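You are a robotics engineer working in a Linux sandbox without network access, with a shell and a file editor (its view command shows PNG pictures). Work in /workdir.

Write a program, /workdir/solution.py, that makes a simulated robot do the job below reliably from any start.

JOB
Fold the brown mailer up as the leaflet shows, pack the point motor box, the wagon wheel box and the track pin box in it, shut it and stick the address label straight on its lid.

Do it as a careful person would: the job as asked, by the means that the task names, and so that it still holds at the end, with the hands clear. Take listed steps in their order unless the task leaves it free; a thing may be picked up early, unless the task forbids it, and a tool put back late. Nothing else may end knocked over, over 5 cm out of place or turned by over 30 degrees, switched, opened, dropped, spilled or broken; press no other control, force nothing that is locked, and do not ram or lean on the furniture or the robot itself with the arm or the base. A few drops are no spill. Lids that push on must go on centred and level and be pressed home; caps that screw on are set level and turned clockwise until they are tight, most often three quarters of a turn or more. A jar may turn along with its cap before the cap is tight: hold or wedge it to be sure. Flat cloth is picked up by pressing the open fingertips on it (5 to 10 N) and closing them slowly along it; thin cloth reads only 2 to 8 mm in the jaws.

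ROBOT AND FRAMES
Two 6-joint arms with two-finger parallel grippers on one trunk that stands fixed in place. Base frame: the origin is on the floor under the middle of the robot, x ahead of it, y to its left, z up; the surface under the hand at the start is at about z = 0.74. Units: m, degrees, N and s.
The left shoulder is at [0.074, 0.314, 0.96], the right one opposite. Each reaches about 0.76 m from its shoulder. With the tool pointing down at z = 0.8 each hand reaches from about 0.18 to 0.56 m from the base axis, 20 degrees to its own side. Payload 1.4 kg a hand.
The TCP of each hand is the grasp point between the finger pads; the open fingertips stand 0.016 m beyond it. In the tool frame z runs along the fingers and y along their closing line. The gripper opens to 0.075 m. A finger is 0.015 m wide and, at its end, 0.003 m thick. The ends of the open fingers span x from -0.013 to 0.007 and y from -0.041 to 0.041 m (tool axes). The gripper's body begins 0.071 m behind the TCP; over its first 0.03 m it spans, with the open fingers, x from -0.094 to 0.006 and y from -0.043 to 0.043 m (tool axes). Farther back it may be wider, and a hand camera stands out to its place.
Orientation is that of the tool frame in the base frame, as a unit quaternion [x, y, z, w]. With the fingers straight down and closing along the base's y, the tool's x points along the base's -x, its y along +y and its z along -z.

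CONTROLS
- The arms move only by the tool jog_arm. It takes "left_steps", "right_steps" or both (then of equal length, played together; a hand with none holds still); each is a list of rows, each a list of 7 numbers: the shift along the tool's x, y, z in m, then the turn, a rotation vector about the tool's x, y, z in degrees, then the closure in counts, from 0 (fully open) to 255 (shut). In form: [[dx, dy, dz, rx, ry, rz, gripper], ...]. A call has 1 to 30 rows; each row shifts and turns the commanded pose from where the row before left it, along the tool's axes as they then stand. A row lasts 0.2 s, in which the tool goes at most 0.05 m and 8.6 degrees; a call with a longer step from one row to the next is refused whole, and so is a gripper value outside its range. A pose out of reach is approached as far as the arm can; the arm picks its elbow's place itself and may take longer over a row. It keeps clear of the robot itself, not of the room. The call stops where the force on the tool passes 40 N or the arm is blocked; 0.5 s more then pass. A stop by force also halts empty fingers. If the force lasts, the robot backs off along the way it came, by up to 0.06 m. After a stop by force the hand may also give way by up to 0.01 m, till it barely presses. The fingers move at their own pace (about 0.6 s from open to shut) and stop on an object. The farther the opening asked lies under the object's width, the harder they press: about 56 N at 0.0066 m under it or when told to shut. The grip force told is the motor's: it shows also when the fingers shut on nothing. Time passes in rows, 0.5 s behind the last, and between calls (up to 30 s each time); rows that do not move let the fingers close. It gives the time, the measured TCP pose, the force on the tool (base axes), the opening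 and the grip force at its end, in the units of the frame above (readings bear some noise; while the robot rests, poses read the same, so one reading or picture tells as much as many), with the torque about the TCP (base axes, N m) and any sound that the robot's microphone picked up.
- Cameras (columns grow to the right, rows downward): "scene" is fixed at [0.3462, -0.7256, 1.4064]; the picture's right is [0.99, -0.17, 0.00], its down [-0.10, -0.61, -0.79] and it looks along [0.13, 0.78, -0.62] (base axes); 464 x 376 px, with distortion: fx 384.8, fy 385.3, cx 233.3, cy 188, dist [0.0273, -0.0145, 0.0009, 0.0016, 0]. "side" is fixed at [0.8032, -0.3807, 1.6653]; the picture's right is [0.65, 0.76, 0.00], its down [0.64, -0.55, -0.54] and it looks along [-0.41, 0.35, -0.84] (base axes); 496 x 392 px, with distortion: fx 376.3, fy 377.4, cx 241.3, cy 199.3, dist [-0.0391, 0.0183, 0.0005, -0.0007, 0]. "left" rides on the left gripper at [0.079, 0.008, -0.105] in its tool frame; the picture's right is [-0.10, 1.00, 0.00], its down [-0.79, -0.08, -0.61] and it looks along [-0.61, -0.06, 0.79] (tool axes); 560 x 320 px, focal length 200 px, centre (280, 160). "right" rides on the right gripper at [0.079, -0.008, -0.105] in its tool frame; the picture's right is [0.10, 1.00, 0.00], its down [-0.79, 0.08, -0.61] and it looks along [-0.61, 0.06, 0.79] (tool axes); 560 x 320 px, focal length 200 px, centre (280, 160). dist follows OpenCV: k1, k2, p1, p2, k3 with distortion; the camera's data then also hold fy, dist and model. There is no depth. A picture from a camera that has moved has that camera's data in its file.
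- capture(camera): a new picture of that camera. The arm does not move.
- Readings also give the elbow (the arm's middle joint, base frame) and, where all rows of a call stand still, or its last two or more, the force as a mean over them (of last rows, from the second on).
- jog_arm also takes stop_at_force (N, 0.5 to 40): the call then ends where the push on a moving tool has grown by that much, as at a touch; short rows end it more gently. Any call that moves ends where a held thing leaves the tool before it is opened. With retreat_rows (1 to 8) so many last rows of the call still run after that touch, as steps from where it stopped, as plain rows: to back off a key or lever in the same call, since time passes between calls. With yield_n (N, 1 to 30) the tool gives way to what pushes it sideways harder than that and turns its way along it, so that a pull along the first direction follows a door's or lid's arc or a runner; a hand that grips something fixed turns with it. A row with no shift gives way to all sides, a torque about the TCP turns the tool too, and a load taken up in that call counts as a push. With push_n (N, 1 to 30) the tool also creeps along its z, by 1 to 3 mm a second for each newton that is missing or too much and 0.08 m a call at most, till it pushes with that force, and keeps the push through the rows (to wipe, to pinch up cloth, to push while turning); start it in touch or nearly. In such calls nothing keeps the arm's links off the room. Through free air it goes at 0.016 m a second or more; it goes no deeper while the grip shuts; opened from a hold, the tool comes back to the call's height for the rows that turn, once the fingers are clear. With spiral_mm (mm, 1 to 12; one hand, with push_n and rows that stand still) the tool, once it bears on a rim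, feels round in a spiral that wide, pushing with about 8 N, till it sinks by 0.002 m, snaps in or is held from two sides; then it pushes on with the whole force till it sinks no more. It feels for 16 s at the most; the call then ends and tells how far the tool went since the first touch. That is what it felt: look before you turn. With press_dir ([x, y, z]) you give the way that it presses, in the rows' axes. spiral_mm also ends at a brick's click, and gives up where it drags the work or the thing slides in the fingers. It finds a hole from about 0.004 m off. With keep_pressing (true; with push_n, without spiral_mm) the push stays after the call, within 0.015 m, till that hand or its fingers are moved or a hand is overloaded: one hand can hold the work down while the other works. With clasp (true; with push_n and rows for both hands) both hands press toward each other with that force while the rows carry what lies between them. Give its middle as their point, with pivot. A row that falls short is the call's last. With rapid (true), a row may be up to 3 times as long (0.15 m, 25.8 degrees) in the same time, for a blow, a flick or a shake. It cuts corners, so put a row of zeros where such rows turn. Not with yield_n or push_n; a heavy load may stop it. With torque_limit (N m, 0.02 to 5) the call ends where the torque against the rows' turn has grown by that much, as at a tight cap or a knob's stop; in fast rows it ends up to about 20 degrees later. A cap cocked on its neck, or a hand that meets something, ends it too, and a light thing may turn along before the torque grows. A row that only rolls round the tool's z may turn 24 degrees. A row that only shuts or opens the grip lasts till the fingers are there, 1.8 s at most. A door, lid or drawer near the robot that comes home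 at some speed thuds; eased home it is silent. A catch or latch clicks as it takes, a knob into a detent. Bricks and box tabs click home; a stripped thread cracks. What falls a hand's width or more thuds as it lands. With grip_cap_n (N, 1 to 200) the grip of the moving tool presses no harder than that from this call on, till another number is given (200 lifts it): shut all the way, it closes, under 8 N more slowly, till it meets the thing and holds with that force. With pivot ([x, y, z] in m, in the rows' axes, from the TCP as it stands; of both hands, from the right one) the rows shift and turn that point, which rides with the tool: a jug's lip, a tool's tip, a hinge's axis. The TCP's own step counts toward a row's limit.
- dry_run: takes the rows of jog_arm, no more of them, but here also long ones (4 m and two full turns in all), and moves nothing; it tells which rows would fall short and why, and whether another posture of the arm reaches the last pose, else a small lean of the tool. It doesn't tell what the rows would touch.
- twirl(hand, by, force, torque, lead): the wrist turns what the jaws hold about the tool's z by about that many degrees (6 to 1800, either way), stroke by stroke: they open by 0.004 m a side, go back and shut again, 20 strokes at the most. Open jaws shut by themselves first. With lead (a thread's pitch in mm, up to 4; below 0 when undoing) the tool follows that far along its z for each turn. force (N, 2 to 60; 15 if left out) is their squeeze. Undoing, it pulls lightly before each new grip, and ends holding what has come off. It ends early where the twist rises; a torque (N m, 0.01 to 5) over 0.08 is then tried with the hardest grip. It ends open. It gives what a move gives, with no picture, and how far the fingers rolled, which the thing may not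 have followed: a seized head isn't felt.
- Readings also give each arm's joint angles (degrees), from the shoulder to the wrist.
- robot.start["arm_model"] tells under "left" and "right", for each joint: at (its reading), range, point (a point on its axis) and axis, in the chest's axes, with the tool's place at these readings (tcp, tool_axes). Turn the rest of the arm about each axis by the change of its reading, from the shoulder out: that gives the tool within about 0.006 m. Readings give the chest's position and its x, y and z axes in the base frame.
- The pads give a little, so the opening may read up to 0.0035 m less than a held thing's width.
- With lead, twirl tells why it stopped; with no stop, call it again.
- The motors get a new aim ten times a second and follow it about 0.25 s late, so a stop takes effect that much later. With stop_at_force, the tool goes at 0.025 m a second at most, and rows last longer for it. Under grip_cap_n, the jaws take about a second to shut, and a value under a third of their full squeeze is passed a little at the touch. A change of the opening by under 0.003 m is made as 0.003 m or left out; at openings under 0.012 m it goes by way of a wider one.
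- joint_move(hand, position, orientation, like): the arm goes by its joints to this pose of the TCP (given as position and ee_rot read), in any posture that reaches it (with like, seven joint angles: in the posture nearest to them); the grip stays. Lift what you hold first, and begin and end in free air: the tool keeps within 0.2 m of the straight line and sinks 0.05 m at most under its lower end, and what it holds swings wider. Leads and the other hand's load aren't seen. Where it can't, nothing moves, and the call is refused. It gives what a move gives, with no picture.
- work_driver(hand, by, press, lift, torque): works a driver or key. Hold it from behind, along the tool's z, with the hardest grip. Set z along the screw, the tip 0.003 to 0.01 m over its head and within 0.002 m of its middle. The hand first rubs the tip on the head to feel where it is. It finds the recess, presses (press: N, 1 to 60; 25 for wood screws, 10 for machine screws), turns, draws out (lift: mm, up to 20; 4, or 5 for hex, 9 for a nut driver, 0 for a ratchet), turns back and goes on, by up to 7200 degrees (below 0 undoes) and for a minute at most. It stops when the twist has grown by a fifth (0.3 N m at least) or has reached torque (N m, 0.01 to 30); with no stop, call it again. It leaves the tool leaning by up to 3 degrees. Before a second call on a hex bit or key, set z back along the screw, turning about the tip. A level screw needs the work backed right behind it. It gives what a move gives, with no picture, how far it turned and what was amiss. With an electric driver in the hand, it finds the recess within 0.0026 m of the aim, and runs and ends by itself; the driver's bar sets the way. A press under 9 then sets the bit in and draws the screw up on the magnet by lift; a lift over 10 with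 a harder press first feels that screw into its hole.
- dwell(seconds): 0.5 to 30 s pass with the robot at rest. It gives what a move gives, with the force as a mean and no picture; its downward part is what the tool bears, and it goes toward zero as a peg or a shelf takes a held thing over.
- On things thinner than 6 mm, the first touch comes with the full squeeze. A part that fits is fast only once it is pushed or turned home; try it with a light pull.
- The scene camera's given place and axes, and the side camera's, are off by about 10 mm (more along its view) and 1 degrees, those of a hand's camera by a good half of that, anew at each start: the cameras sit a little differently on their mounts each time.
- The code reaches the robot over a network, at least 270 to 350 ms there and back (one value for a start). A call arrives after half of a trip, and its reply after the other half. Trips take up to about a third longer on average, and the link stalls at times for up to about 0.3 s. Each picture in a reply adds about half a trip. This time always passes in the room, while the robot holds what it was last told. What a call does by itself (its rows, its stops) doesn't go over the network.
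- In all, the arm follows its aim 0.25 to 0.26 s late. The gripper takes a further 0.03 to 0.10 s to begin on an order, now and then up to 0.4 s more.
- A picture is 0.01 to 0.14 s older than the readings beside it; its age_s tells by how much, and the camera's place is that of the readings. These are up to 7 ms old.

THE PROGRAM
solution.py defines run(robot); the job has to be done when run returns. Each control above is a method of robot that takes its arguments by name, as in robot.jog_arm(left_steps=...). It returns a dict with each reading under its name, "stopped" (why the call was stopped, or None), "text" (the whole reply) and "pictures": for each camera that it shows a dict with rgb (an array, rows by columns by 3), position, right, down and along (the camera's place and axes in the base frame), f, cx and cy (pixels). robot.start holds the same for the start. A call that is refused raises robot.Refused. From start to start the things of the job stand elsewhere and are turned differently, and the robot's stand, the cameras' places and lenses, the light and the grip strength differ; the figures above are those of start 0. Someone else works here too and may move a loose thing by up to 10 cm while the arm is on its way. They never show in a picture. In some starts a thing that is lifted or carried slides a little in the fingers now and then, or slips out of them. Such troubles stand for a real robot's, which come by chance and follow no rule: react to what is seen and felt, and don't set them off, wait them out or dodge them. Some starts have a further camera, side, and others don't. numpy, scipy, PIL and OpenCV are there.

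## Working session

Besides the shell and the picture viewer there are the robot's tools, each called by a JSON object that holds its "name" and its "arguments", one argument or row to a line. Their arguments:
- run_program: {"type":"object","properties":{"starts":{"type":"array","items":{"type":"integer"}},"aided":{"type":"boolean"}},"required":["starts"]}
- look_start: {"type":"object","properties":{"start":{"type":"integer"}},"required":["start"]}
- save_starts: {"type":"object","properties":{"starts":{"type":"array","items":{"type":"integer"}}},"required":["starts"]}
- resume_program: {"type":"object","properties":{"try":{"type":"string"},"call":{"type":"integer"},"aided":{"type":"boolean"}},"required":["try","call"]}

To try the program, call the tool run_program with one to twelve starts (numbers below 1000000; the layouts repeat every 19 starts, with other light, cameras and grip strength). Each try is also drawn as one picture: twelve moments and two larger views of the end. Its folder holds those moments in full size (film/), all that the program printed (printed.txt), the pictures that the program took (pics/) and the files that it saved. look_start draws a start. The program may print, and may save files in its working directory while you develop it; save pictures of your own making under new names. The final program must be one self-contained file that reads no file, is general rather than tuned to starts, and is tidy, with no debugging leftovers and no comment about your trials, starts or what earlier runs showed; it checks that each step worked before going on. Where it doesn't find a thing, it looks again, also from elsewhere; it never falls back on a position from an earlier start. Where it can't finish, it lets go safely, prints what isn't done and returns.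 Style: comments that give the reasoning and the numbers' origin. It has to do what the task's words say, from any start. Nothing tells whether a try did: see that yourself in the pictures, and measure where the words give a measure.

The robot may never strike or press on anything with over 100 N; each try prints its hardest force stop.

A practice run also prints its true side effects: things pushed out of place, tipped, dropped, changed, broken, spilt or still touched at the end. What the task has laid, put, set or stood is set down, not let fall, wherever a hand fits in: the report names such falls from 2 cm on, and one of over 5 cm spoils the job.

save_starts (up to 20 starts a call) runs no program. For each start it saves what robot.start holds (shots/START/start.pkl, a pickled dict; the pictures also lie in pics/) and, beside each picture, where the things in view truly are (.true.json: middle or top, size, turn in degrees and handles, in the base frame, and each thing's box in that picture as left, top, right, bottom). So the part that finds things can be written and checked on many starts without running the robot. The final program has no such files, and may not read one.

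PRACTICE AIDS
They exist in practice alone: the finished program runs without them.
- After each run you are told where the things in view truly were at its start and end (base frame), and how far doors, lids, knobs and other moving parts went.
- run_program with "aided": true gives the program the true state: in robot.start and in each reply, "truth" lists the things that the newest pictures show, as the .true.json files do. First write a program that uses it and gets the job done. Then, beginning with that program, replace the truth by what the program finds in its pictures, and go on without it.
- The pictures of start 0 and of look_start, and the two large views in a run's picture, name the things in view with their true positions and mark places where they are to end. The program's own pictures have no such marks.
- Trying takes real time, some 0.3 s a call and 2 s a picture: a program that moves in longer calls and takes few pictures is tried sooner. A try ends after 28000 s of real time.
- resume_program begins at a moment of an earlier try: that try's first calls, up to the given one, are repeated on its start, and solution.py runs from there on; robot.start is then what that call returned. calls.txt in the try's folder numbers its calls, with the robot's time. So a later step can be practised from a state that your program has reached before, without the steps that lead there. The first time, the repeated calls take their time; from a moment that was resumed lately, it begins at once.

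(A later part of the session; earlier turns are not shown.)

```bash
cd /workdir; cat ops.py
```

```text
from dev import *
import itertools
TN={'front wall':'front','back wall':'back','lid':'lid','tuck flap':'tuck','tuck':'tuck','lid tuck':'tuck'}
for _h in HANDS: TN.update({f'{_h} front ear':f'{_h} front ear',f'{_h} back ear':f'{_h} back ear',f'{_h} outer wall':f'{_h} outer',f'{_h} wall top':f'{_h} top',f'{_h} inner wall':f'{_h} inner',f'{_h} lid wing':f'{_h} wing'})
def tight(r,lim=12): return ' '.join(f'{k}={v:.0f}' for k,v in sorted(r.items(),key=lambda x:x[1]) if v<lim)
class Ops:
    def __init__(s,b,o):
        s.b=b; s.o=o; s.rig=o['rig']; s.F=o.get('F',o['M'].frame); s.z0=1.2; s.A=o.setdefault('A',{}); s.things={}
        s.dry=isinstance(b,Dry); s.worst={}
        if s.dry: s.rig.play=s.fake; s.rig.note=lambda r:None
    def fake(s,paths,**k):
        for i in range(max(map(len,paths.values()))):
            for h,p in paths.items():
                a=s.rig.arms[h]; a.q,a.grip=p[min(i,len(p)-1)]; a.aim_q=a.q; a.opening=a.grip; a.command=a.read=a.chain(a.q)[0]; a.force=np.zeros(3)
            for h in paths:
                for n,v in s.room(h).items():
                    if n!='fingers table': s.worst[n]=min(v,s.worst.get(n,99))
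    def expect(s,**A):
        if s.dry: s.A.update({k.replace('_',' '):v for k,v in A.items()})
    def st(s,tag,h,on=TIP,cams=None,keep=()):
        if s.dry: print(tag,tight(s.worst,8).replace('fingers ','f:')); s.worst={}; return
        stater(s.b,s.rig,s.F)(tag,h,on,cams or (h,),keep); s.angles()
    def angles(s):
        for n,t in s.b.T.items():
            if 'now' in t: s.A[TN[n]]=t['now']
    def world(s): return {**panels_of(Mailer(s.F,s.A)),**s.things}
    def room(s,h,T=None,w=None,A=None,q0=None):
        a=s.rig.arms[h]; q,miss=(a.aim_q,0) if T is None else a.reach(T) if q0 is None else a.solve(T,q0)
        r=Posture(a,q,w).room({**panels_of(Mailer(s.F,{**s.A,**(A or {})})),**s.things},Posture(s.rig.arms[other_hand(h)]))
        if miss>1: r['MISS']=-miss
        return r
    def travel(s,h,T,w=None):
        a=s.rig.arms[h]; q,miss=a.reach(T); assert miss<15,f'travel miss {miss}'
        w=a.grip if w is None else w
        way=route(a,q,max(w,a.grip),s.world(),Posture(s.rig.arms[other_hand(h)]))
        assert way,'no route '+tight(s.room(h,T,w),25)+' | '+tight(s.room(h),25)+f'{a.aim_q} {q}'
        r=s.rig.play({h:s.rig.thin(a,[(p,w) for p in way])}); assert not r,r
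    def W(s,h,T,f,on=TIP,G=None): return s.rig.arms[h].pressing(T,(s.F if G is None else G)[:3,:3]@f,on)
    def park(s,h,w=None): s.travel(h,tool((320,380*SIDE[h],950)),w)
    def postures(s,h,keys,w):
        a=s.rig.arms[h]; q=a.reach(keys[0])[0]; out=[]
        for T in keys: q=a.solve(T,q)[0]; out.append(Posture(a,q,w))
        return out
    def hold(s,h,spots,f=(0,0,-28),against=(),A=()):
        k=SIDE[h]; a=s.rig.arms[h]; res=[]; ws=[s.world()]+[{**panels_of(Mailer(s.F,{**s.A,**x}))} for x in A]
        for (x,y),lx,ly,fa in itertools.product(spots,(-5,5,15),(5,15,25,40),(0,30,60,90)):
            T=s.F@tool((x,y,3),(lx,-k*ly),-k*fa); q,m=a.reach(T)
            if m>1: continue
            q0=a.aim_q; a.aim_q=q; Ps=[Posture(a,q,0),Posture(a,a.solve(s.W(h,T,f),q)[0],0)]; a.aim_q=q0
            r={}
            for w in ws:
                for n,v in Ps[0].room(w).items():
                    if not(n.startswith('fingers') and (n=='fingers table' or abs(w[n[8:]][1][2,2]-1)<.01)): r[n]=min(v,r.get(n,99))
            r['other']=min([P.from_arm(p) for p in against for P in Ps],default=99)
            res.append((min(*r.values(),30)-ly/20,x,y,lx,ly,fa,tight(r,25)))
        best=max(res); s.b.p('hold',h,*best); _,x,y,lx,ly,fa,_=best
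        T=lambda z:s.F@tool((x,y,z),(lx,-k*ly),-k*fa)
        s.travel(h,T(15),0); s.rig.settle(h); s.rig.go(h,s.W(h,T(4.5),(0,0,-8)),s.W(h,T(4.5),f),speed=30)
    def lift(s,h,dz=25):
        a=s.rig.arms[h]; s.rig.go(h,a.now(),pose((0,0,dz))@a.now(),slack=30)
    def both(s,L,R,speed=60,**k):
        p={h:s.rig.plan(h,keys,speed) for h,keys in zip(HANDS,(L,R))}; return s.rig.play(p,**k)
    def slide(s,goal,spots=((30,80),(30,-80)),lean=(15,15)):
        rig=s.rig; arms=[rig.arms[h] for h in HANDS]
        T=lambda F,h,z:F@tool((*spots[HANDS.index(h)],z),(lean[0],-SIDE[h]*lean[1]),0)
        for h in HANDS: s.travel(h,T(s.F,h,15),0); rig.settle(h)
        s.both(*[[T(s.F,h,2.5)] for h in HANDS],speed=20)
        for h in HANDS: s.st('down',h)
        z=[carry(inverse(s.F)@a.now(),TIP) for a in arms]; aim=[T(s.F,h,2.5) for h in HANDS]
        want=[carry(goal,p) for p in z]
        for i in range(3):
            miss=[(w-carry(a.now(),TIP))*(1,1,0) for w,a in zip(want,arms)]
            if max(map(np.linalg.norm,miss))<1.5: break
            aim=[pose(m)@t for m,t in zip(miss,aim)]
            s.both(*[[t] for t in aim],speed=50)
        s.both(*[[a.now(),pose((0,0,25))@a.now()] for a in arms]); s.st('up','left',cams=('side',)); s.F=goal; s.sync()
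    def peel(s,h,G,k,r,top=40,f=10,w=50,pitch=0,l=10,name=None,slow=False):
        """G: frame on the crease; the flap lies toward k*y"""
        rig=s.rig; ON=np.array([3,w/2*k,16.])
        P=lambda y,z,l=l: G@fork((0,k*y,z),-k*l,pitch,0,ON)
        W=lambda T,fy,fz: s.W(h,T,(0,k*fy,fz),ON,G)
        s.travel(h,P(r+7,12),w); rig.settle(h)
        rig.go(h,W(P(r+6,1),0,-9),speed=20,on=ON)
        z0=carry(inverse(G)@rig.arms[h].now(),ON)[2]+0.13*rig.arms[h].force[2]
        rig.go(h,W(P(r,z0),-f,-9),speed=30,on=ON)
        A=lambda a,f=f,t=1: W(P(r*cosd(a),z0+r*sind(a),l+a*.15),-f*cosd(a)-t*sind(a),-f*sind(a)+t*cosd(a))
        rig.go(h,A(0,t=0),A(3),speed=10,on=ON); rig.go(h,*[A(a) for a in np.linspace(7,top,4)],speed=25,on=ON); s.st('peel',h,ON)
        if slow: rig.go(h,A(top/2,t=0),A(2,6,0),P(r+10,12),speed=25,on=ON)
        else: rig.go(h,A(top-12,3),P(r+15,r*sind(top-12)+5),speed=40,on=ON)
        s.st('  off',h,ON)
    def fold(s,h,G,k,r,top=170,w=50,wait=1,f=2,r1=None,pitch=(0,0)):
        rig=s.rig; ON=np.array([3,w/2*k,16.]); r1=r1 or r-12
        P=lambda y,z,l,p=pitch[0]: G@fork((0,k*y,z+s.z0),-k*l,p,0,ON)
        def B(a):
            u=np.interp(a,(0,30,60),(r-6,r-10,r1))
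            return s.W(h,P(u*cosd(a)+1.5*sind(a),1.5+u*sind(a)-1.5*cosd(a),np.interp(a,(0,60,150),(30,25,0)),np.interp(a,(0,150),pitch)),(0,-k*sind(a)*f,cosd(a)*f),ON,G)
        s.travel(h,P(r+10,15,28),w); rig.go(h,P(r+8,1,28),P(r-6,1,28),on=ON,speed=60)
        rig.go(h,*[B(a) for a in np.linspace(20,top,11)],on=ON,speed=60); rig.note(s.b.dwell(seconds=wait)); s.st('fold',h,ON)
        rig.go(h,*[B(a) for a in np.linspace(top,.6*top-20,5)],on=ON,speed=80); T=rig.arms[h].true(rig.arms[h].aim_q)
        rig.go(h,pose((0,0,60))@T,slack=20); s.st('  off',h,ON)
    def sync(s):
        if s.dry: return s.F
        m=s.b.T['brown mailer']; F0=s.o['M'].frame
        s.F=s.o['F']=level(F0[0,3]+m['centre'][0]*1000-381,F0[1,3]+m['centre'][1]*1000+15,yaw_of(F0)+m['yaw']+89); return s.F
class Off(Ops):
    def __init__(s,F,A=None):
        s.rig=offline(); s.F=F; s.A=A or {}; s.things={}
    def put(s,h,T,w=0):
        a=s.rig.arms[h]; a.aim_q,m=a.reach(T); a.grip=w; return m
class Dry:
    n=0
    def p(s,*a): print(*a)
    def resume(s,path): return pickle.load(open(path,'rb'))[1]
    def __getattr__(s,n): return lambda *a,**k:None
def nip(s,h,G,k,r,top=26,w=75,N=24,N1=14,pitch=0,verbose=False,back=.4,zlow=-1,over=1,name=None):
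    rig=s.rig; a=rig.arms[h]; OUT=np.array([3,k*w/2,16.]); IN=np.array([3,-k*(w/2+1.5),16.]); l0=np.degrees(3/w); out=[]
    def pr(t):
        if verbose and not s.dry:
            s.b.capture(camera=h); T=inverse(G)@a.now(); ww=a.opening
            s.b.p('   ',t,'out',carry(T,(3,k*ww/2,16))[1:]*(k,1),'in',carry(T,(3,-k*ww/2,16))[1:]*(k,1),G[:3,:3].T@a.force*(1,k,1),'w',ww,'g',rig.reply.get(h+'_grasp_force'),np.array(rig.reply[h+'_moment'])*10,' '.join(x for x in s.b.truth(s.b.n-1).split() if 'ear' not in x and 'Bw' not in x))
    P=lambda u,z,l: G@fork((0,k*u,z),-k*l,pitch,0,OUT)
    s.travel(h,P(r+6,12,6),w); rig.settle(h)
    rig.go(h,P(r+6,zlow,6),P(r-over,zlow,6),speed=20,on=OUT); pr('in')
    T0=P(r-over,1.2,l0); mid=.8*IN+.2*OUT
    rig.go(h,s.W(h,T0,(0,0,-8),OUT*.5+IN*.5),s.W(h,T0,(0,0,-N),mid),speed=25); pr('press')
    for sq in (6,9,12,15):
        rig.grasp(h,w-sq)
        if s.dry or rig.reply[h+'_grasp_force']>4.5: break
    pr('squeeze')
    if not s.dry: out=[f'w{a.opening:.1f}',f"g{rig.reply.get(h+'_grasp_force'):.0f}"]
    c=carry(T0,IN); R=lambda t:s.W(h,about(c,G[:3,0],k*t)@T0,(0,0,-np.interp(t,(0,14),(N,N1))),IN)
    if verbose: rig.go(h,R(0),speed=25,on=IN,slack=25); pr(0); rig.go(h,R(6),speed=25,on=IN,slack=25); pr(6)
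    rig.go(h,*[R(t) for t in np.linspace(0,top,4)[1:]],speed=25,on=IN,slack=25); pr(top)
    if name and not s.dry: s.b.capture(camera=h); s.angles(); out+=[f'w{a.opening:.1f}',f"g{rig.reply.get(h+'_grasp_force'):.0f}",'>',round(sum(s.A.get(n,0) for n in name))]
    rig.go(h,R(top*back),speed=25,on=IN,slack=25); pr('back')
    rig.grasp(h,min(75,w+4)); T=a.now(); rig.go(h,T,pose(G[:3,1]*k*4+(0,0,6))@T,pose(G[:3,1]*k*6+(0,0,25))@T,speed=40,slack=25)
    if not name: s.st('off',h)
    return out
Ops.nip=nip
def fold_path(G,k,r,a0,top,w,l0,l1,pitch):
    """poses of the hand whose outer pad carries the flap from a0 to top"""
    d=np.clip((r*sind(a0)-1)/cosd(l0),6,14)
    def B(a,out=0):
        l=np.interp(a,(90-l0,max(top,100)),(l0,l1)); p=np.interp(a,(20,110),pitch); flat=a>90-l0
        u=(r-np.interp(a,(90-l0,110-l0),(d,max(d,13))) if flat else r)+out
        return G@fork((0,k*(u*cosd(a)+1.5*sind(a)),2.7+u*sind(a)-1.5*cosd(a)),-k*l,p,0,(3,k*w/2,16 if flat else 16-d))
    return B,d
def fold(s,h,G,k,r,a0,top=170,w=50,wait=1,f=2,l0=35,l1=0,pitch=(0,0),verbose=()):
    rig=s.rig; ON=np.array([3,w/2*k,16.]); B,d=fold_path(G,k,r,a0,top,w,l0,l1,pitch)
    a0=max(a0,np.degrees((d*cosd(l0)+.5)/r))
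    C=lambda a,f=f:s.W(h,B(a),(0,-k*(sind(a)*f+cosd(a)*(a<60)),cosd(a)*f),ON,G)
    o=lambda y,z:pose(G[:3,:3]@(0,k*y,z))@B(a0)
    s.travel(h,o(14,12),w); rig.settle(h); rig.go(h,o(10,0),o(0,0),on=ON,speed=50)
    at=a0
    for t in (*verbose,top):
        rig.go(h,*[C(a) for a in np.linspace(at,t,2+int((t-at)/14))[1:]],on=ON,speed=60); at=t
        if t==top:
            for _ in range(3):
                a=rig.arms[h]; miss=carry(B(top),ON)-carry(a.now(),ON); rig.go(h,pose(miss)@a.true(a.aim_q),on=ON,speed=30)
        s.st(f'fold{t}',h,ON)
    rig.go(h,*[C(a,0) for a in np.linspace(top,.6*top-22,5)],on=ON,speed=80); T=rig.arms[h].true(rig.arms[h].aim_q)
    rig.go(h,pose(G[:3,:3]@(0,k*5,40))@T,slack=20); s.st('  off',h,ON)
Ops.fold=fold
def ear_grip(s,h,back,pitch,at=(104,36),ear=90):
    k=SIDE[h]; U=unfold({'back':back,h+' back ear':ear})[h+' back ear']
    return s.F@fork(carry(U,(at[0],k*(90+at[1]),1.5))+(0,0,1.2),0,pitch,0,(3,0,7))
Ops.ear_grip=ear_grip
def wall_stroke(s,h,a0,a1,a2,p1,at=(95,36),grip=True,down=1.0):
    """rigid ear grip at wall a0, turn to a1 (hand pitch p1), back to a2"""
    rig=s.rig; ON=np.array([3,0,7.]); E=lambda a,dz=0:pose((0,0,-dz))@s.ear_grip(h,a,p1-a1+a,at)
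    if grip:
        rig.go(h,E(a0),on=ON); rig.settle(h); rig.grasp(h,0); s.st('grip',h,ON)
    rig.go(h,*[E(a,down) for a in np.linspace(a0,a1,8)[1:]],on=ON,speed=50); s.st(f'back{a1}',h,ON,cams=(h,'side'))
    if a2 is not None:
        rig.go(h,*[E(a,down) for a in np.linspace(a1,a2,5)[1:]],on=ON,speed=50); rig.grasp(h,14); s.expect(back=a2)
    return E
Ops.wall_stroke=wall_stroke
def curl_keys(s,h,top=162,hgt=38,r=52.1,pitch=42):
    k=SIDE[h]; U=s.F@unfold({'front':s.A['front']})['front']; R=turn((0,0,-k*pitch))@np.array([(0,k,0),(0,0,k),(1,0,0)],float).T
    def P(c,n,w=45,up=0): return U@pose(np.array((-56.5-hgt-up,k*(90+c),1.5+n))-R@(-2,k*w/2,16),R),w
    n=r*sind(top)+1.5
    return P,[P(34,-26),P(38,-8),P(36,14),P(24,30),P(0,39),P(-20,39),P(-36,39)],P(r*cosd(top)-1,n,n+1.5)
def curl(s,h,**kw):
    rig=s.rig; P,arc,end=curl_keys(s,h,**kw)
    s.travel(h,*P(34,-26,up=45)); rig.go(h,*arc[:3],speed=70); s.st('ear20',h); rig.go(h,*arc[3:5],speed=70); s.st('ear90',h); rig.go(h,*arc[5:],speed=70); s.st('ear133',h)
    rig.go(h,end,speed=30); rig.note(s.b.dwell(seconds=1)); s.st('pinch',h,keep=(h,))
    rig.go(h,arc[6],arc[5],arc[4],P(18,39),P(18,39,up=45),speed=60); s.expect(**{h+' front ear':90}); s.st('off',h,keep=(h,))
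Ops.curl=curl
def chain_at(h,a,t,r,X,z=1.5):
    k=SIDE[h]; U=unfold({h+' outer':a,h+' top':t/2,h+' inner':t/2})[h+' inner']
    return carry(U,(X,k*(173.1+r),z))+UP*1.2
def side_lift(s,h,X=-15,l=32,w=30,pitch=18,top=90):
    rig=s.rig; k=SIDE[h]; F=s.F; ON=np.array([3,k*w/2,16.])
    P=lambda y,z:F@fork((X,k*y,z),-k*l,0,0,ON)
    E=lambda a,t,d:F@fork(chain_at(h,a,t,71,X,0),-k*l,0,0,ON-(0,0,d))
    G=lambda a,t,p=pitch:F@fork(chain_at(h,a,t,71-20,X),-k*(90-a-t),p,0)
    s.travel(h,P(256,14),w); rig.settle(h); rig.go(h,P(252,1.5),P(238.5,1.5),on=ON,speed=50)
    rig.go(h,E(0,16,9),E(3,26,11),E(6,38,15),G(10,80-l,0),speed=50); s.st('under',h,ON); rig.grasp(h,0); s.st('pinch',h)
    keys=[G(*x) for x in ((20,42,5),(40,30,12),(60,24),(75,20),(top,16))]
    rig.go(h,*keys,speed=70,slack=15); s.st('raised',h,cams=(h,'side'))
    rig.go(h,G(75,18),G(60,20),G(48,22),speed=80); rig.grasp(h,25); rig.go(h,G(48,22)@pose((0,0,-35))); s.expect(**{h+' outer':47,h+' top':10,h+' inner':10}); s.st('free',h)
Ops.side_lift=side_lift
def roll_key(s,h,a,t,l,X=-15,pitch=20,r=55,w=None):
    k=SIDE[h]; A=chain_at(h,a,t,r,X,-1 if t>60 else -3)
    w=min(75,(95.5-k*A[1])/cosd(l)) if w is None else w
    return s.F@fork(A,-k*l,pitch,0,(3,-k*w/2,16)),w
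Ops.roll_key=roll_key
def side_roll(s,h,pitch=25,X=-13):
    rig=s.rig; K=lambda a,t,l,r=52,w=None:s.roll_key(h,a,t,l,r=r,w=w,pitch=pitch,X=X)
    s.A.update({h+' outer':40,h+' top':7,h+' inner':14}); T,w=K(27,14,48,30,45); s.travel(h,pose(s.F[:3,1]*SIDE[h]*25)@T,w); rig.go(h,T); s.st('start',h,cams=('side',))
    rig.go(h,K(45,20,50,26,60),K(65,22,50,26,75),K(85,25,50,30,75),K(90,30,50,45,75),K(90,35,48,58,75),speed=60); s.st('35',h)
    rig.go(h,K(90,55,38,62,75),K(90,75,26,64,75),K(90,95,16,65),K(90,115,12,66),speed=60); s.st('115',h)
    rig.go(h,K(90,135,8,66),K(90,150,4,66),speed=50); s.st('150',h)
    rig.go(h,K(90,165,0,64),speed=30); s.st('165',h); rig.go(h,K(90,173,0,61),speed=30); s.st('173',h); rig.go(h,K(90,180,0,59),speed=30); s.st('180',h)
    s.expect(**{h+' outer':90,h+' top':90,h+' inner':90})
Ops.side_roll=side_roll
def twist_key(s,h,a,aw=None,hgt=47,r=37):
    k=SIDE[h]; n=h+' front ear'; U=s.F@unfold({'front':aw or s.A['front'],n:a})[n]; R=np.array([(0,-k,0),(0,0,-k),(1,0,0)],float).T
    return pose((0,0,1.2))@U@pose(np.array((-56.5-hgt,k*(90+r),1.5))-R@TIP,R)
def twist(s,h,top=162,a0=12):
    rig=s.rig; aw=s.A['front']; K=lambda a:twist_key(s,h,a,aw)
    T=K(a0).copy(); T[:3,3]=twist_key(s,h,s.A.get(h+' front ear',0),aw,r=34)[:3,3]
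    s.travel(h,T@pose((0,0,-45)),50); rig.settle(h); rig.go(h,T,(K(a0),12),speed=50); rig.grasp(h,0); s.st('grip',h)
    rig.go(h,*[K(a) for a in np.linspace(a0,90,7)[1:]]); s.st('ear90',h)
    rig.go(h,*[K(a) for a in np.linspace(90,top,7)[1:]]); rig.note(s.b.dwell(seconds=1)); s.st('top',h,keep=(h,))
    rig.go(h,*[K(a) for a in np.linspace(top,90,7)[1:]]); rig.grasp(h,16); rig.go(h,K(90)@pose((0,0,-45))); s.expect(**{h+' front ear':90}); s.st('off',h,keep=(h,))
Ops.twist=twist
def drag(s,h,goal,y=20):
    rig=s.rig; k=SIDE[h]; U=unfold({'front':s.A['front']})['front']; R=np.array([(0,k,0),(0,0,k),(1,0,0)],float).T
    K=lambda F:pose((0,0,1.2))@F@U@pose(np.array((-56.5-48,k*y,1.5))-R@TIP,R)
    s.travel(h,K(s.F)@pose((0,0,-45)),30); rig.settle(h); rig.go(h,K(s.F)); rig.grasp(h,0); s.st('grip',h)
    rig.go(h,K(goal),speed=70); rig.settle(h); rig.grasp(h,20); s.F=goal; rig.go(h,K(goal)@pose((0,0,-45))); s.st('dragged',h); s.sync()
Ops.drag=drag

def wall_key(s,h,F=None,z=40,X=-13,pitch=25):
    return (s.F if F is None else F)@fork((X,SIDE[h]*89.9,z),0,pitch,0)
Ops.wall_key=wall_key
TRAY={'front':89.5,'back':90,**{f'{h} {n}':90 for h in HANDS for n in ('front ear','back ear','outer','top','inner')}}
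def inplane(U,point,d,cam):
    z=unit(np.array(d,float)); x=np.array(cam,float); x=unit(x-z*(x@z)); R=np.array([x,np.cross(z,x),z]).T
    return pose((0,0,1.2))@U@pose(np.array(point,float)-R@TIP,R)
def wing_key(s,h,phi,a,g=32,u=62,v=38):
    k=SIDE[h]; U=s.F@unfold({'back':90,'lid':phi,h+' wing':a})[h+' wing']
    return inplane(U,(129.7+u,k*(82+v),1.5),(-cosd(g),-k*sind(g),0),(-sind(g),k*cosd(g),0))
def tuck_key(s,h,phi,t,beta,cam=1,v=42,y=58):
    k=SIDE[h]; U=s.F@unfold({'back':90,'lid':phi,'tuck':t})['tuck']
    return inplane(U,(239.7+v,k*y,1.5),(-cosd(beta),-k*sind(beta),0),cam*np.array((sind(beta),-k*cosd(beta),0)))
Ops.wing_key=wing_key; Ops.tuck_key=tuck_key
CORNER=np.array([8,0,16.])
def pack(s,name,size,c,yaw,y,push=None,pitch=34,zg=2.5,zd=-1.5):
    rig=s.rig; h='left'; L,Wd,H=size; off=(pitch-34)*1.5-1
    G=fork((off,0,zg),0,pitch,0,CORNER); B=level(c[0],c[1],yaw,746)
    s.travel(h,pose((0,0,50))@B@G,min(75,Wd+22)); rig.settle(h); rig.go(h,B@G); rig.settle(h); rig.grasp(h,Wd-6); s.st('grip',h)
    rig.go(h,pose((0,0,60))@B@G); P=lambda z:s.F@level(6,y,0,3+1.2+z)@G
    s.travel(h,P(85)); rig.settle(h); rig.go(h,P(10)); rig.settle(h); rig.go(h,P(zd),speed=30); s.st('down',h); rig.grasp(h,Wd+4)
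    Q=lambda y,z:s.F@fork((5,y,7+z),0,34,0,CORNER)
    if push: rig.go(h,P(24),(P(24),0),Q(push[0],24),Q(push[0],0)); rig.go(h,(Q(push[1],0),push[2]),speed=30); rig.settle(h); s.st('pushed',h); rig.go(h,(Q(push[1]+4*(push[2]==0),0),0),Q(push[1]+4*(push[2]==0),85))
    else: rig.go(h,P(85))
    s.st('packed',h)
    if not s.dry: s.b.p('    ',name,carry(inverse(s.F),np.array(s.b.T[name]['centre'])*1000),s.b.T[name]['yaw'])
Ops.pack=pack
def wings(s,top=44,pre=62,**kw):
    rig=s.rig; kw={'g':33,'u':62,'v':43,**kw}; K=lambda h,phi,a:s.wing_key(h,phi,a,**kw)
    for h in HANDS:
        s.travel(h,K(h,0,0)@pose((0,0,-45)),30); rig.settle(h); rig.go(h,K(h,0,0))
    rig.play({h:[(rig.arms[h].aim_q,0)] for h in HANDS}); s.st('gripped','left')
    def run(way):
        P={h:[] for h in HANDS}
        for h in HANDS:
            q=rig.arms[h].aim_q
            for x in way: q=rig.arms[h].solve(K(h,*x),q)[0]; P[h].append((q,0))
        rig.play(P); s.expect(lid=way[-1][0],left_wing=way[-1][1],right_wing=way[-1][1])
    run([(p,0) for p in np.linspace(0,pre,13)[1:]]); s.st('pre','left',cams=HANDS)
    run([(p,0) for p in np.linspace(pre,10,11)[1:]]); s.st('pre','left',cams=HANDS)
    run([(10,a) for a in np.linspace(0,90.5,20)[1:]]); s.st('wings','left',cams=HANDS)
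    run([(p,90.5) for p in np.linspace(10,28,6)[1:]]); s.st('lid28','left',cams=HANDS)
    run([(p,np.interp(p,(28,top),(90.5,90))) for p in np.linspace(28,top,7)[1:]]); s.st('lid46','left',cams=HANDS+('side',),keep=('side',))
    rig.play({h:[(rig.arms[h].aim_q,24)] for h in HANDS}); s.st('open','left',cams=HANDS)
    s.both(*[[K(h,top,90)@pose((0,0,-45))] for h in HANDS],speed=80); s.expect(lid=31,left_wing=87,right_wing=87); s.st('free','left',cams=HANDS+('side',),keep=('side',))
Ops.wings=wings
def move(s,h,goal):
    rig=s.rig; s.travel(h,s.wall_key(h,z=100,pitch=30),24); rig.settle(h); rig.go(h,s.wall_key(h,pitch=30)); rig.grasp(h,0); s.F=goal
    rig.go(h,s.wall_key(h,pitch=30),speed=60); rig.settle(h); rig.grasp(h,22); rig.go(h,s.wall_key(h,z=100,pitch=30)); s.st('moved',h); s.sync()
Ops.move=move
def tuck_bend(s,h='left',t1=98,beta=90):
    rig=s.rig; K=lambda phi,t:s.tuck_key(h,phi,t,beta,1,v=44,y=62); phi=s.A['lid']; t0=s.A['tuck']; a=rig.arms[h]; k=SIDE[h]
    g=other_hand(h); U=s.F@unfold({'back':90,'lid':phi+1})['lid']; R=s.F[:3,:3]@turn((k*30,0,0))@turn((0,0,90*k))@np.diag([-1.,1,-1])
    S=lambda z:pose(carry(U,(129.7+30,-k*35,z))+UP*1.2-R@(8,2*k,16),R)
    s.travel(g,S(-20),0); rig.settle(g); rig.go(g,S(0),speed=40); rig.settle(g); s.st('stop',g)
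    T=K(phi,t0+14); T[:3,3]=K(phi,t0)[:3,3]
    q=a.solve(T@pose((0,0,-40)),[10*k,50,110,-50,90-80*k,110*k])[0]
    way=route(a,q,40,s.world(),Posture(rig.arms[other_hand(h)])); rig.play({h:rig.thin(a,[(p,40) for p in way])}); rig.settle(h)
    rig.go(h,T,(K(phi+2,t0+14),10),speed=60,slack=20); rig.grasp(h,0); s.st('grip',h,keep=(h,))
    def leg(way):
        rig.go(h,*[K(*x) for x in way],speed=70,slack=20); s.expect(lid=way[-1][0],tuck=way[-1][1])
    leg([(41,27),(41,40),(41,55),(41,70)]); s.st('70',h,cams=(h,'side')); leg([(41,84),(41,t1)]); s.st('bent',h,cams=(h,'side'),keep=(h,'side'))
    leg([(41,84),(41,70),(41,54)]); rig.grasp(h,25); rig.go(h,K(41,54)@pose((0,0,-40)),slack=20); rig.go(g,S(-25)); s.expect(lid=39); s.park(g); s.st('free',h,cams=(h,'side'))
def vee_key(s,h,phi,t,v=48,d=36,y=20,lean=None,w=None,keep='A',tilt=25):
    U=unfold({'back':90,'lid':phi,'tuck':t}); k=SIDE[h]
    A=carry(U['tuck'],(239.7+v,y,0))+UP*1.2; B=carry(U['lid'],(239.7-d,y,0))+UP*1.2; n=U['lid'][:3,2]
    lean=max(0,np.degrees(np.arctan2(*(B-A)[[2,0]]))) if lean is None else lean
    w=np.clip((B-A)@n/(n@(cosd(lean),0,sind(lean))),0 if t>70 else 58,75) if w is None else w
    R=turn((0,-lean,0))@turn((-k*tilt,0,0))@turn((0,0,-90*k))@np.diag([-1.,1,-1])
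    return s.F@pose(A-R@(8,-k*w/2,16) if keep=='A' else B-R@(8,k*w/2,16),R),w
Ops.vee_key=vee_key; Ops.tuck_bend=tuck_bend
def shut(s,h='left'):
    rig=s.rig; K=lambda *a,**k:s.vee_key(h,*a,**k); p0=s.A['lid']; g=other_hand(h); k=SIDE[h]; a=rig.arms[h]; F0=s.F
    R=F0[:3,:3]@turn((0,10,0))@turn((k*52,0,0))@turn((0,0,90*k))@np.diag([-1.,1,-1]); ON=np.array([8,0,16.])
    S=lambda x,z=64:pose(carry(F0,(58+2.5+x,-k*22,z))-R@ON,R)
    s.travel(g,S(10,90),0); rig.settle(g); rig.go(g,S(10),S(0),speed=50); rig.settle(g); s.st('stop',g,ON)
    def leg(way,tag,f,keep=()):
        keys=[(s.W(h,K(*x)[0],(f*n/len(way)*.3+f*.7,0,-1.5)),K(*x)[1]) for n,x in enumerate(way,1)]
        P={h:rig.plan(h,keys,50),g:rig.plan(g,[s.W(g,S(0),(-.6*f,0,0))],20)}; s.expect(lid=way[-1][0],tuck=way[-1][1]); rig.play(P)
        for _ in range(2):
            x=carry(inverse(F0)@rig.arms[g].now(),ON)[0]-60.5; s.F=F0@pose((x,0,0)); miss=(K(*way[-1])[0]@pose(TIP)-a.now()@pose(TIP))[:3,3]
            s.b.p('    x',x,miss)
            if np.linalg.norm(miss)<1.5: break
            rig.go(h,pose(miss)@a.true(a.aim_q),speed=30)
        s.st(tag,h,cams=(h,'side'),keep=keep)
    s.travel(h,*K(p0,s.A['tuck']-15)); rig.settle(h)
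    leg([(41,52),(42,66),(43,80)],'80',1.5,keep=(h,)); leg([(44,95),(45,108)],'108',2); leg([(46,120)],'120',2,keep=(h,)); leg([(52,119),(56,118),(60,116)],'in',2,keep=(h,'side'))
    rig.play({h:rig.plan(h,[K(61,115,lean=28,w=58,keep='B'),K(63,115,lean=12,w=75,keep='B')],50),g:rig.plan(g,[S(10)],20)}); s.expect(tuck=105); rig.go(g,S(15)@pose((0,0,-70)),slack=30); s.park(g); s.st("off",h)
    rig.go(h,*[K(p,90,lean=np.interp(p,(63,90),(12,0)),w=75,keep='B') for p in (70,77,84,90)],speed=50); s.expect(lid=90,tuck=90); s.st('shut',h,cams=(h,'side'),keep=(h,))
    rig.go(h,K(93,90,lean=0,w=75,keep='B'),speed=30); s.st('pressed',h)
    rig.go(h,pose((0,0,50))@K(90,90,lean=0,w=75,keep='B')[0],speed=50); s.st('free',h,cams=(h,'side'),keep=(h,'side'))
Ops.shut=shut
```

```bash
cd /workdir; cat src/a_geom.py src/b_arm.py
```

```text
from functools import cache

import cv2
import numpy as np
from scipy.sparse.csgraph import dijkstra
from scipy.spatial import ConvexHull
from scipy.spatial.transform import Rotation

# Lengths are in mm and angles in degrees unless a name says otherwise; poses are 4 x 4 matrices.
TABLE = 740.0                       # height of the table top, from the task
HANDS = ("left", "right")
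SIDE = {"left": 1, "right": -1}     # sign of y on each hand's own side
UP = np.array([0.0, 0.0, 1.0])


class Trouble(Exception):
    """A step did not work and cannot be put right."""


# ---------------------------------------------------------------- poses

def unit(v):
    v = np.asarray(v, float)
    return v / np.maximum(np.linalg.norm(v, axis=-1, keepdims=True), 1e-12)


def turn(vector):
    """Rotation matrix of a rotation vector in degrees."""
    return cv2.Rodrigues(np.radians(np.asarray(vector, float)))[0]


def turn_of(R):
    """Rotation vector, in degrees, of a rotation matrix."""
    return Rotation.from_matrix(R[:3, :3]).as_rotvec(degrees=True)


def pose(p=(0, 0, 0), R=np.eye(3)):
    T = np.eye(4)
    T[:3, :3], T[:3, 3] = R, p
    return T


def shift(x):
    """Pose of three shifts and a rotation vector."""
    return pose(x[:3], turn(x[3:6]))


def about(point, axis, angle):
    R = turn(np.multiply(axis, angle))
    return pose(point - R @ point, R)


def inverse(T):
    return pose(-T[:3, :3].T @ T[:3, 3], T[:3, :3].T)


def carry(T, points):
    return np.asarray(points, float) @ T[:3, :3].T + T[:3, 3]


def gap(A, B):
    """Shift and turn (outer axes) that lead from pose A to pose B."""
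    return np.r_[B[:3, 3] - A[:3, 3], turn_of(B[:3, :3] @ A[:3, :3].T)]


def between(A, B, t):
    d = gap(A, B) * t
    return pose(A[:3, 3] + d[:3], turn(d[3:]) @ A[:3, :3])


def level(x, y, yaw, z=TABLE):
    return pose((x, y, z), turn((0, 0, yaw)))


def yaw_of(T):
    return np.degrees(np.arctan2(T[1, 0], T[0, 0]))


def wrap(angle, period=360.0):
    return (angle + period / 2) % period - period / 2


def sind(a):
    return np.sin(np.radians(a))


def cosd(a):
    return np.cos(np.radians(a))


def slopes(f, x, step=0.02):
    """Value and Jacobian of f at x, by forward differences."""
    y = f(x)
    return y, np.stack([(f(x + step * e) - y) / step for e in np.eye(len(x))], -1)


# ---------------------------------------------------------------- solids

def block(x, y, z):
    return np.array([(a, b, c) for a in x for b in y for c in z], float)


class Solid:
    """Convex pieces, kept as their faces' planes and as points along their edges."""

    def __init__(self, pieces, spacing=7.0):
        self.pieces, planes, points = pieces, [], []
        for piece in pieces:
            hull = ConvexHull(piece)
            planes.append(np.unique(hull.equations.round(4), axis=0))
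            for face, plane, others in zip(hull.simplices, hull.equations, hull.neighbors):
                for k in range(3):
                    a, b = face[k - 1], face[k - 2]
                    if plane[:3] @ hull.equations[others[k], :3] < 0.99:
                        a, b = piece[min(a, b)], piece[max(a, b)]
                        points.append(np.linspace(a, b, 2 + int(np.linalg.norm(b - a) / spacing)))
        self.planes, self.firsts = np.vstack(planes), np.cumsum([0] + [len(p) for p in planes[:-1]])
        self.points = np.unique(np.vstack(points).round(1), axis=0)
        self.middle = (self.points.min(0) + self.points.max(0)) / 2
        self.radius = np.linalg.norm(self.points - self.middle, axis=1).max()

    def distance(self, points):
        """A lower bound on each point's distance, exact in front of a face; below zero inside."""
        return np.maximum.reduceat(self.planes[:, :3] @ points.T + self.planes[:, 3:], self.firsts).min(0)


def clearance(a, A, b, B):
    """Room between the solids a and b at the poses A and B."""
    T = inverse(B) @ A
    far = np.linalg.norm(carry(T, a.middle) - b.middle) - a.radius - b.radius
    if far > 25:
        return far
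    return min(b.distance(carry(T, a.points)).min(), a.distance(carry(inverse(T), b.points)).min())


# ---------------------------------------------------------------- cameras

class View:
    """One picture with its lens and the camera's pose (x right, y down, z along)."""

    def __init__(self, picture):
        self.rgb = np.asarray(picture["rgb"], np.uint8)
        axes = np.array([picture["right"], picture["down"], picture["along"]], float).T
        self.told = pose(np.multiply(picture["position"], 1000), Rotation.from_matrix(axes).as_matrix())
        self.pose = self.told
        self.f = np.array([picture["f"], picture.get("fy", picture["f"])], float)
        self.centre = np.array([picture["cx"], picture["cy"]], float)
        self.dist = np.asarray(picture.get("dist", np.zeros(5)), float)
        self.smooth = cv2.GaussianBlur(self.rgb.astype(np.float32), (0, 0), 0.7)
        self.hidden = np.zeros(self.rgb.shape[:2], np.uint8)   # pixels that the robot covers
        self.hand = None

    def pixels(self, points, camera=None):
        q = carry(inverse(self.pose if camera is None else camera), points)
        n = q[..., :2] / np.maximum(q[..., 2:], 1.0)
        if self.dist.any():
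            k1, k2, p1, p2, k3 = self.dist[:5]
            x, y = n[..., 0], n[..., 1]
            r2 = np.minimum(x * x + y * y, 1.5)    # the polynomial folds back far outside the picture
            k = 1 + r2 * (k1 + r2 * (k2 + r2 * k3))
            n = np.stack([x * k + 2 * p1 * x * y + p2 * (r2 + 2 * x * x),
                          y * k + p1 * (r2 + 2 * y * y) + 2 * p2 * x * y], -1)
        return n * self.f + self.centre

    def depth(self, points):
        return (np.asarray(points, float) - self.pose[:3, 3]) @ self.pose[:3, 2]

    def on_plane(self, pixels, z):
        K = np.array([[self.f[0], 0, self.centre[0]], [0, self.f[1], self.centre[1]], [0, 0, 1]])
        n = cv2.undistortPoints(np.asarray(pixels, float).reshape(-1, 1, 2), K, self.dist).reshape(-1, 2)
        rays = np.c_[n, np.ones(len(n))] @ self.pose[:3, :3].T
        return self.pose[:3, 3] + rays * ((z - self.pose[2, 3]) / np.minimum(rays[:, 2:], -1e-3))

    def sample(self, uv, image=None):
        uv = np.clip(uv, -1e4, 1e4).astype(np.float32)
        flat = uv.reshape(-1, uv.shape[-2], 2)
        image = self.smooth if image is None else image
        out = cv2.remap(image, flat[..., 0], flat[..., 1], cv2.INTER_LINEAR, borderMode=cv2.BORDER_REPLICATE)
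        return out.reshape(uv.shape[:-1] + image.shape[2:])

    def shows(self, uv, margin=2):
        """Which of these pixels lie in the picture and are not covered by the robot."""
        h, w = self.hidden.shape
        inside = (uv[..., 0] > margin) & (uv[..., 0] < w - 1 - margin)
        inside &= (uv[..., 1] > margin) & (uv[..., 1] < h - 1 - margin)
        ij = np.clip(np.round(uv), 0, [w - 1, h - 1]).astype(int)
        return inside & (self.hidden[ij[..., 1], ij[..., 0]] == 0)


# ---------------------------------------------------------------- the arms

JOINTS = [0, 1, 3, 4, 5, 6]         # the third of the seven readings is no joint
TIP = np.array([3.0, 0.0, 16.0])    # middle of the shut fingertips' end, in the tool frame
OPEN = 75.0

# A finger as its own camera sees it (x, thickness, z): tip, kink and shoulder on the straight
# edge that faces the camera, then two points of the sloping edge behind.
FINGER = np.array([[7.7, 1.6, 10.6], [7.7, 6.3, -15.5], [7.6, 23.9, -57.5], [-1.7, -1.1, 13.6], [-36.8, 0.4, -26.1]])

# What the readings leave out, six numbers each: joint offsets, sag per N m of weight, shift and
# turn of the arm's foot, shift and turn of the camera's mount. The spreads follow the task's text.
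ERROR_SPREAD = np.array([1.5, 1.5, 1.5, 1.5, 1.5, 1.5, 0.01, 0.1, 0.2, 1.0, 1.0, 1.0,
                         4, 4, 4, 1, 1, 1, 5, 5, 5, 0.5, 0.5, 0.5])


# Degrees that each joint lags its command per N m of load, as the force readings give it.
GIVE = np.array([0.2, 0.14, 0.15, 2.4, 2.7, 3.5])


def hand_parts(opening):
    """The hand as convex pieces in the tool frame: fingers, body, motor, camera stalk, camera."""
    parts = []
    for s in (1, -1):
        end = [(8, 0, 16), (-2, 0, 16), (8, 2, 16), (-2, 2, 16)]
        kink = [(8, 0, -13), (-27, 0, -13), (8, 6.5, -13), (-27, 4, -13)]
        root = [(8, 0, -56), (-66, 0, -56), (8, 24, -56), (-66, 20, -56)]
        foot = [(8, 0, -72), (-92, 0, -72), (8, 25, -72), (-92, 25, -72)]
        for a, b in ((end, kink), (kink, root), (root, foot)):
            parts.append((np.array(a + b, float) + (0, opening / 2, 0)) * (1, s, 1))
    ring = [(-44 + 30 * cosd(a), 30 * sind(a), z) for a in range(0, 360, 45) for z in (-101, -200)]
    return parts + [block((-94, 8), (-45, 45), (-101, -66)), np.array(ring),
                    block((-20, 85), (-6, 6), (-122, -108)), block((70, 102), (-20, 20), (-130, -98))]


@cache
def hand_solids(opening):
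    """Fingers and the rest of the hand; openings come in whole mm."""
    parts = hand_parts(opening)
    return Solid(parts[:6]), Solid(parts[6:], 12)


class Arm:
    """One arm: its kinematics as read, and the errors that turn a reading into the true pose."""

    def __init__(self, name, start):
        self.name, self.side = name, SIDE[name]
        model, chest = start["arm_model"][name], np.array(start["chest position"]) * 1000
        self.axes = unit(np.array(model["axis"])[JOINTS])
        self.points = np.array(model["point"])[JOINTS] * 1000 + chest
        self.at = np.array(model["at"], float)[JOINTS]
        self.limits = np.array(model["range"], float)[JOINTS]
        tool_axes = Rotation.from_matrix(np.array(model["tool_axes"]).T).as_matrix()
        self.tool = pose(np.array(model["tcp"]) * 1000 + chest, tool_axes)
        self.lens = inverse(self.tool) @ View(start["pictures"][name]).told
        self.errors = np.zeros(24)
        self.take(start)
        self.command, self.aim_q = self.read, self.q
        self.grip = self.opening

    def take(self, reply):
        """Note the readings of a reply."""
        n = self.name
        self.q = np.array(reply[n + "_joint angles"], float)[JOINTS]
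        self.read = pose(np.array(reply[n + "_position"]) * 1000, self.chain(self.q)[0][:3, :3])
        self.force = np.array(reply.get(n + "_mean force", reply[n + "_ft_force"]), float)
        self.opening = reply[n + "_gripper_width"] * 1000

    def chain(self, q):
        """Tool pose, joint axes and points on them at the joint angles q."""
        T, axes, points = np.eye(4), [], []
        for axis, point, angle in zip(self.axes, self.points, q - self.at):
            axes.append(T[:3, :3] @ axis)
            points.append(carry(T, point))
            T = T @ about(point, axis, angle)
        return T @ self.tool, np.array(axes), np.array(points)

    def weight(self, q):
        """Torque of the links' weight on each joint, with rough masses for an arm of this size."""
        T, axes, at = self.chain(q)
        middles = np.array([at[0], (at[1] + at[2]) / 2, (at[2] + at[3]) / 2, at[4], at[5], carry(T, (-35, 0, -110))])
        newtons = np.triu(np.tile([0, 14.0, 10.0, 4.5, 4.0, 7.0], (6, 1)))
        levers = (newtons @ middles - newtons.sum(1)[:, None] * at) / 1000
        return (np.cross(levers, -UP) * axes).sum(1)

    def true(self, q, errors=None, weight=None):
        e = self.errors if errors is None else errors
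        weight = self.weight(q) if weight is None else weight
        foot = pose(self.points[0]) @ shift(e[12:18]) @ pose(-self.points[0])
        return foot @ self.chain(q + e[:6] + e[6:12] * weight)[0]

    def mount(self, errors=None):
        e = self.errors if errors is None else errors
        return pose(self.lens[:3, 3] + e[18:21], turn(e[21:24]) @ self.lens[:3, :3])

    def now(self):
        """True tool pose; the position reading is finer than the joint readings, so it is kept."""
        T = self.true(self.q)
        T[:3, 3] += self.read[:3, 3] - self.chain(self.q)[0][:3, 3]
        return T

    def solve(self, target, q):
        """Joint readings that bring the tool truly to the target, and what is then still amiss (mm)."""
        q, scale = np.array(q, float), np.r_[1, 1, 1, 3, 3, 3]   # a degree counts like 3 mm
        for _ in range(40):
            miss = gap(self.true(q), target) * scale
            if miss @ miss < 0.003:
                break
            T, axes, at = self.chain(q)
            J = np.r_[np.cross(axes, T[:3, 3] - at).T * np.pi / 180, 3 * axes.T]
            free = np.ones(6, bool)
            for _ in range(2):      # a joint at its end drops out, the others make up for it
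                step = np.linalg.solve((J * free).T @ (J * free) + 0.003 * np.eye(6), (J * free).T @ miss)
                free &= (q + step > self.low() - 1e-6) | (q > self.low() + 0.01)
                free &= (q + step < self.high() + 1e-6) | (q < self.high() - 0.01)
            before, q = q, np.clip(q + step * min(1, 25 / max(abs(step).max(), 1e-9)), self.low(), self.high())
            if abs(q - before).max() < 0.003:
                break
        return q, np.linalg.norm(miss)

    def low(self):
        return np.maximum(self.limits[:, 0] + 1.5, [-180, -90, 22, -90, 0, -180])   # the elbow is straight at 14

    def high(self):
        return self.limits[:, 1] - 1.5

    def reach(self, target):
        """Like solve, from a seed that faces the target."""
        way = target[:2, 3] - self.points[0, :2]
        first = -self.side * np.degrees(np.arctan2(way[1], way[0]))
        return min((self.solve(target, [first, 40, 70, 55, 90, roll]) for roll in (-60, 60)), key=lambda r: r[1])

    def pressing(self, target, force, on=TIP):
        """The command under which the tool stands at the target and presses there with this force (N)."""
        q = self.solve(target, self.aim_q)[0]
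        T, axes, at = self.chain(q)
        torque = np.cross(axes, (carry(T, on) - at) / 1000) @ force
        return target @ inverse(T) @ self.chain(q + GIVE * torque)[0]

    def links(self, q):
        """The links from the shoulder to the wrist as a string of balls: their middles and radii."""
        T, _, at = self.chain(q)
        ends = [*at[1:5], carry(T, (-44, 0, -167))]
        return (np.vstack([np.linspace(a, b, n) for a, b, n in zip(ends, ends[1:], (8, 9, 3, 3))]),
                np.repeat([45, 48, 38, 36], (8, 9, 3, 3)))

    def shape(self, q=None, opening=None):
        """The whole arm as convex pieces in the base frame."""
        q = self.q if q is None else q
        T, _, at = self.chain(q)
        true = self.true(q)
        parts = [carry(true, p) for p in hand_parts(self.opening if opening is None else opening)]
        ball = np.r_[np.eye(3), -np.eye(3), block((-.58, .58), (-.58, .58), (-.58, .58))]
        wrist = carry(T, (-44, 0, -167))
        for a, b, radius in ((at[0], at[1], 55), (at[1], at[2], 50), (at[2], at[3], 62), (at[3], at[4], 48), (at[4], wrist, 48)):
            parts.append(np.r_[a + radius * ball, b + radius * ball] + true[:3, 3] - T[:3, 3])
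        return parts


def tool(point, lean=(0, 0), facing=0.0, on=TIP):
    """Tool pose with its point `on` at `point`.

    The fingers hang down with the camera behind them, are turned by `facing` about the vertical,
    and then leant so that they point toward the level vector `lean` by as many degrees as it is long.
    """
    R = turn((lean[1], -lean[0], 0)) @ turn((0, 0, facing)) @ np.diag([-1.0, 1.0, -1.0])
    return pose(np.asarray(point, float) - R @ np.asarray(on, float), R)


class Rig:
    """Moves the hands through true poses and takes pictures."""

    def __init__(self, robot):
        self.robot = robot
        self.arms = {h: Arm(h, robot.start) for h in HANDS}
        self.fixed = {c: np.zeros(6) for c in ("scene", "side") if c in robot.start["pictures"]}
        self.reply = robot.start

    def note(self, reply):
        self.reply = reply
        for arm in self.arms.values():
            arm.take(reply)
        return reply

    def look(self, camera):
        view = View(self.robot.capture(camera=camera)["pictures"][camera])
        view.name = camera
        if camera in self.arms:
            arm = self.arms[camera]
            view.hand, view.q, view.opening = camera, arm.q, arm.opening
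            view.pose = arm.now() @ arm.mount()
        else:
            view.pose = view.told @ shift(self.fixed[camera])
        for arm in self.arms.values():
            for part in arm.shape()[:8 if arm.name == camera else None]:
                cover(view, part)
        view.hidden = cv2.dilate(view.hidden, np.ones((7, 7), np.uint8))
        return view

    def play(self, paths, **options):
        """Run paths of (joint readings, opening), one entry a row; returns why it stopped, if it did."""
        count = max(len(p) for p in paths.values())
        for first in range(0, count, 30):
            rows, ends = {}, {}
            for hand, path in paths.items():
                arm, rows[hand + "_steps"] = self.arms[hand], []
                at = arm.command
                for i in range(first, min(first + 30, count)):
                    q, opening = path[min(i, len(path) - 1)]
                    to = arm.chain(q)[0]
                    step = inverse(at) @ to
                    counts = round(255 * (1 - np.clip(opening / OPEN, 0, 1)))
                    rows[hand + "_steps"].append([*map(float, step[:3, 3] / 1000), *map(float, turn_of(step)), int(counts)])
                    at = to
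                ends[hand] = at, q, opening
            reply = self.note(self.robot.jog_arm(**rows, **options))
            stopped = reply["stopped"] or next((k for k in reply if "out of reach" in k), None)
            for hand, end in ends.items():
                arm = self.arms[hand]
                arm.command, arm.aim_q, arm.grip = (arm.read, arm.q, end[2]) if stopped else end
            if stopped:
                return stopped
        return None

    def plan(self, hand, keys, speed=120.0, spin=36.0, on=TIP, slack=6.0):
        """Rows that lead the point `on` in straight lines through the keys: poses or (pose, opening)."""
        arm = self.arms[hand]
        q, opening, at = arm.aim_q, arm.grip, arm.true(arm.aim_q) @ pose(on)
        path = []
        for key in keys:
            target, wanted = key if isinstance(key, tuple) else (key, opening)
            target = target @ pose(on)
            d = gap(at, target)
            count = int(np.ceil(max(np.linalg.norm(d[:3]) / min(speed, 200), np.linalg.norm(d[3:]) / spin, 0.01) * 5 - 0.01))
            for i in range(1, count + 1):
                q, miss = arm.solve(between(at, target, i / count) @ pose(-on), q)
                path.append((q, opening + (wanted - opening) * i / count))
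            if miss > slack:
                raise Trouble(f"the {hand} hand cannot reach {np.round(target[:3, 3])}, by {miss:.0f} mm")
            at, opening = target, wanted
        return self.thin(arm, path)

    @staticmethod
    def thin(arm, path):
        """Split rows that exceed the allowed 50 mm or 8.6 degrees, or swing a joint by over 12 degrees."""
        out, at, q0 = [], arm.command, arm.aim_q
        for q, opening in path:
            for count in range(max(int(np.ceil(abs(q - q0).max() / 12)), 1), 200):
                steps = [q0 + (q - q0) * i / count for i in range(1, count + 1)]
                poses = [at] + [arm.chain(step)[0] for step in steps]
                gaps = np.array([gap(a, b) for a, b in zip(poses, poses[1:])]).reshape(-1, 2, 3)
                if (np.linalg.norm(gaps, axis=2) < (48, 8.3)).all():
                    break
            out += [(step, opening) for step in steps]
            at, q0 = poses[-1], q
        return out

    def go(self, hand, *keys, speed=120.0, on=TIP, slack=6.0, **options):
        return self.play({hand: self.plan(hand, keys, speed, on=on, slack=slack)}, **options)

    def swing(self, hand, target, opening=None):
        """Go through free air by even joint motion, which meets no joint's end on the way."""
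        arm = self.arms[hand]
        q, miss = arm.reach(target)
        if miss > 25:
            raise Trouble(f"the {hand} hand cannot reach {np.round(target[:3, 3])}, by {miss:.0f} mm")
        steps = [(arm.aim_q + (q - arm.aim_q) * t, arm.grip if opening is None else opening) for t in (0.5, 1.0)]
        return self.play({hand: self.thin(arm, steps)})

    def settle(self, hand, within=0.8, tries=3):
        """In free air, take out what the joints' friction has left between command and reading."""
        arm = self.arms[hand]
        wanted, q = arm.chain(arm.aim_q)[0], arm.aim_q
        for _ in range(tries):
            miss = gap(arm.read @ pose(TIP), wanted @ pose(TIP))
            if np.linalg.norm(miss[:3]) < within and np.linalg.norm(miss[3:]) < 1:
                break
            arm.command, arm.aim_q = arm.read, arm.q
            self.play({hand: self.thin(arm, [(q, arm.grip)])})

    def grasp(self, hand, opening, **options):
        arm = self.arms[hand]
        return self.play({hand: [(arm.aim_q, opening)]}, **options)


def cover(view, part):
    """Mark the pixels that a convex piece covers; what lies behind the lens is cut off first."""
    depth = view.depth(part) - 5
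    ahead, behind = part[depth > 0], part[depth <= 0]
    if len(ahead):
        t = (depth[depth > 0][:, None] / (depth[depth > 0][:, None] - depth[depth <= 0][None]))[..., None]
        cut = (ahead[:, None] + t * (behind[None] - ahead[:, None])).reshape(-1, 3)
        uv = np.clip(view.pixels(np.r_[ahead, cut]), -2e4, 2e4)
        cv2.fillConvexPoly(view.hidden, cv2.convexHull(np.round(uv).astype(np.int32)), 1)
```

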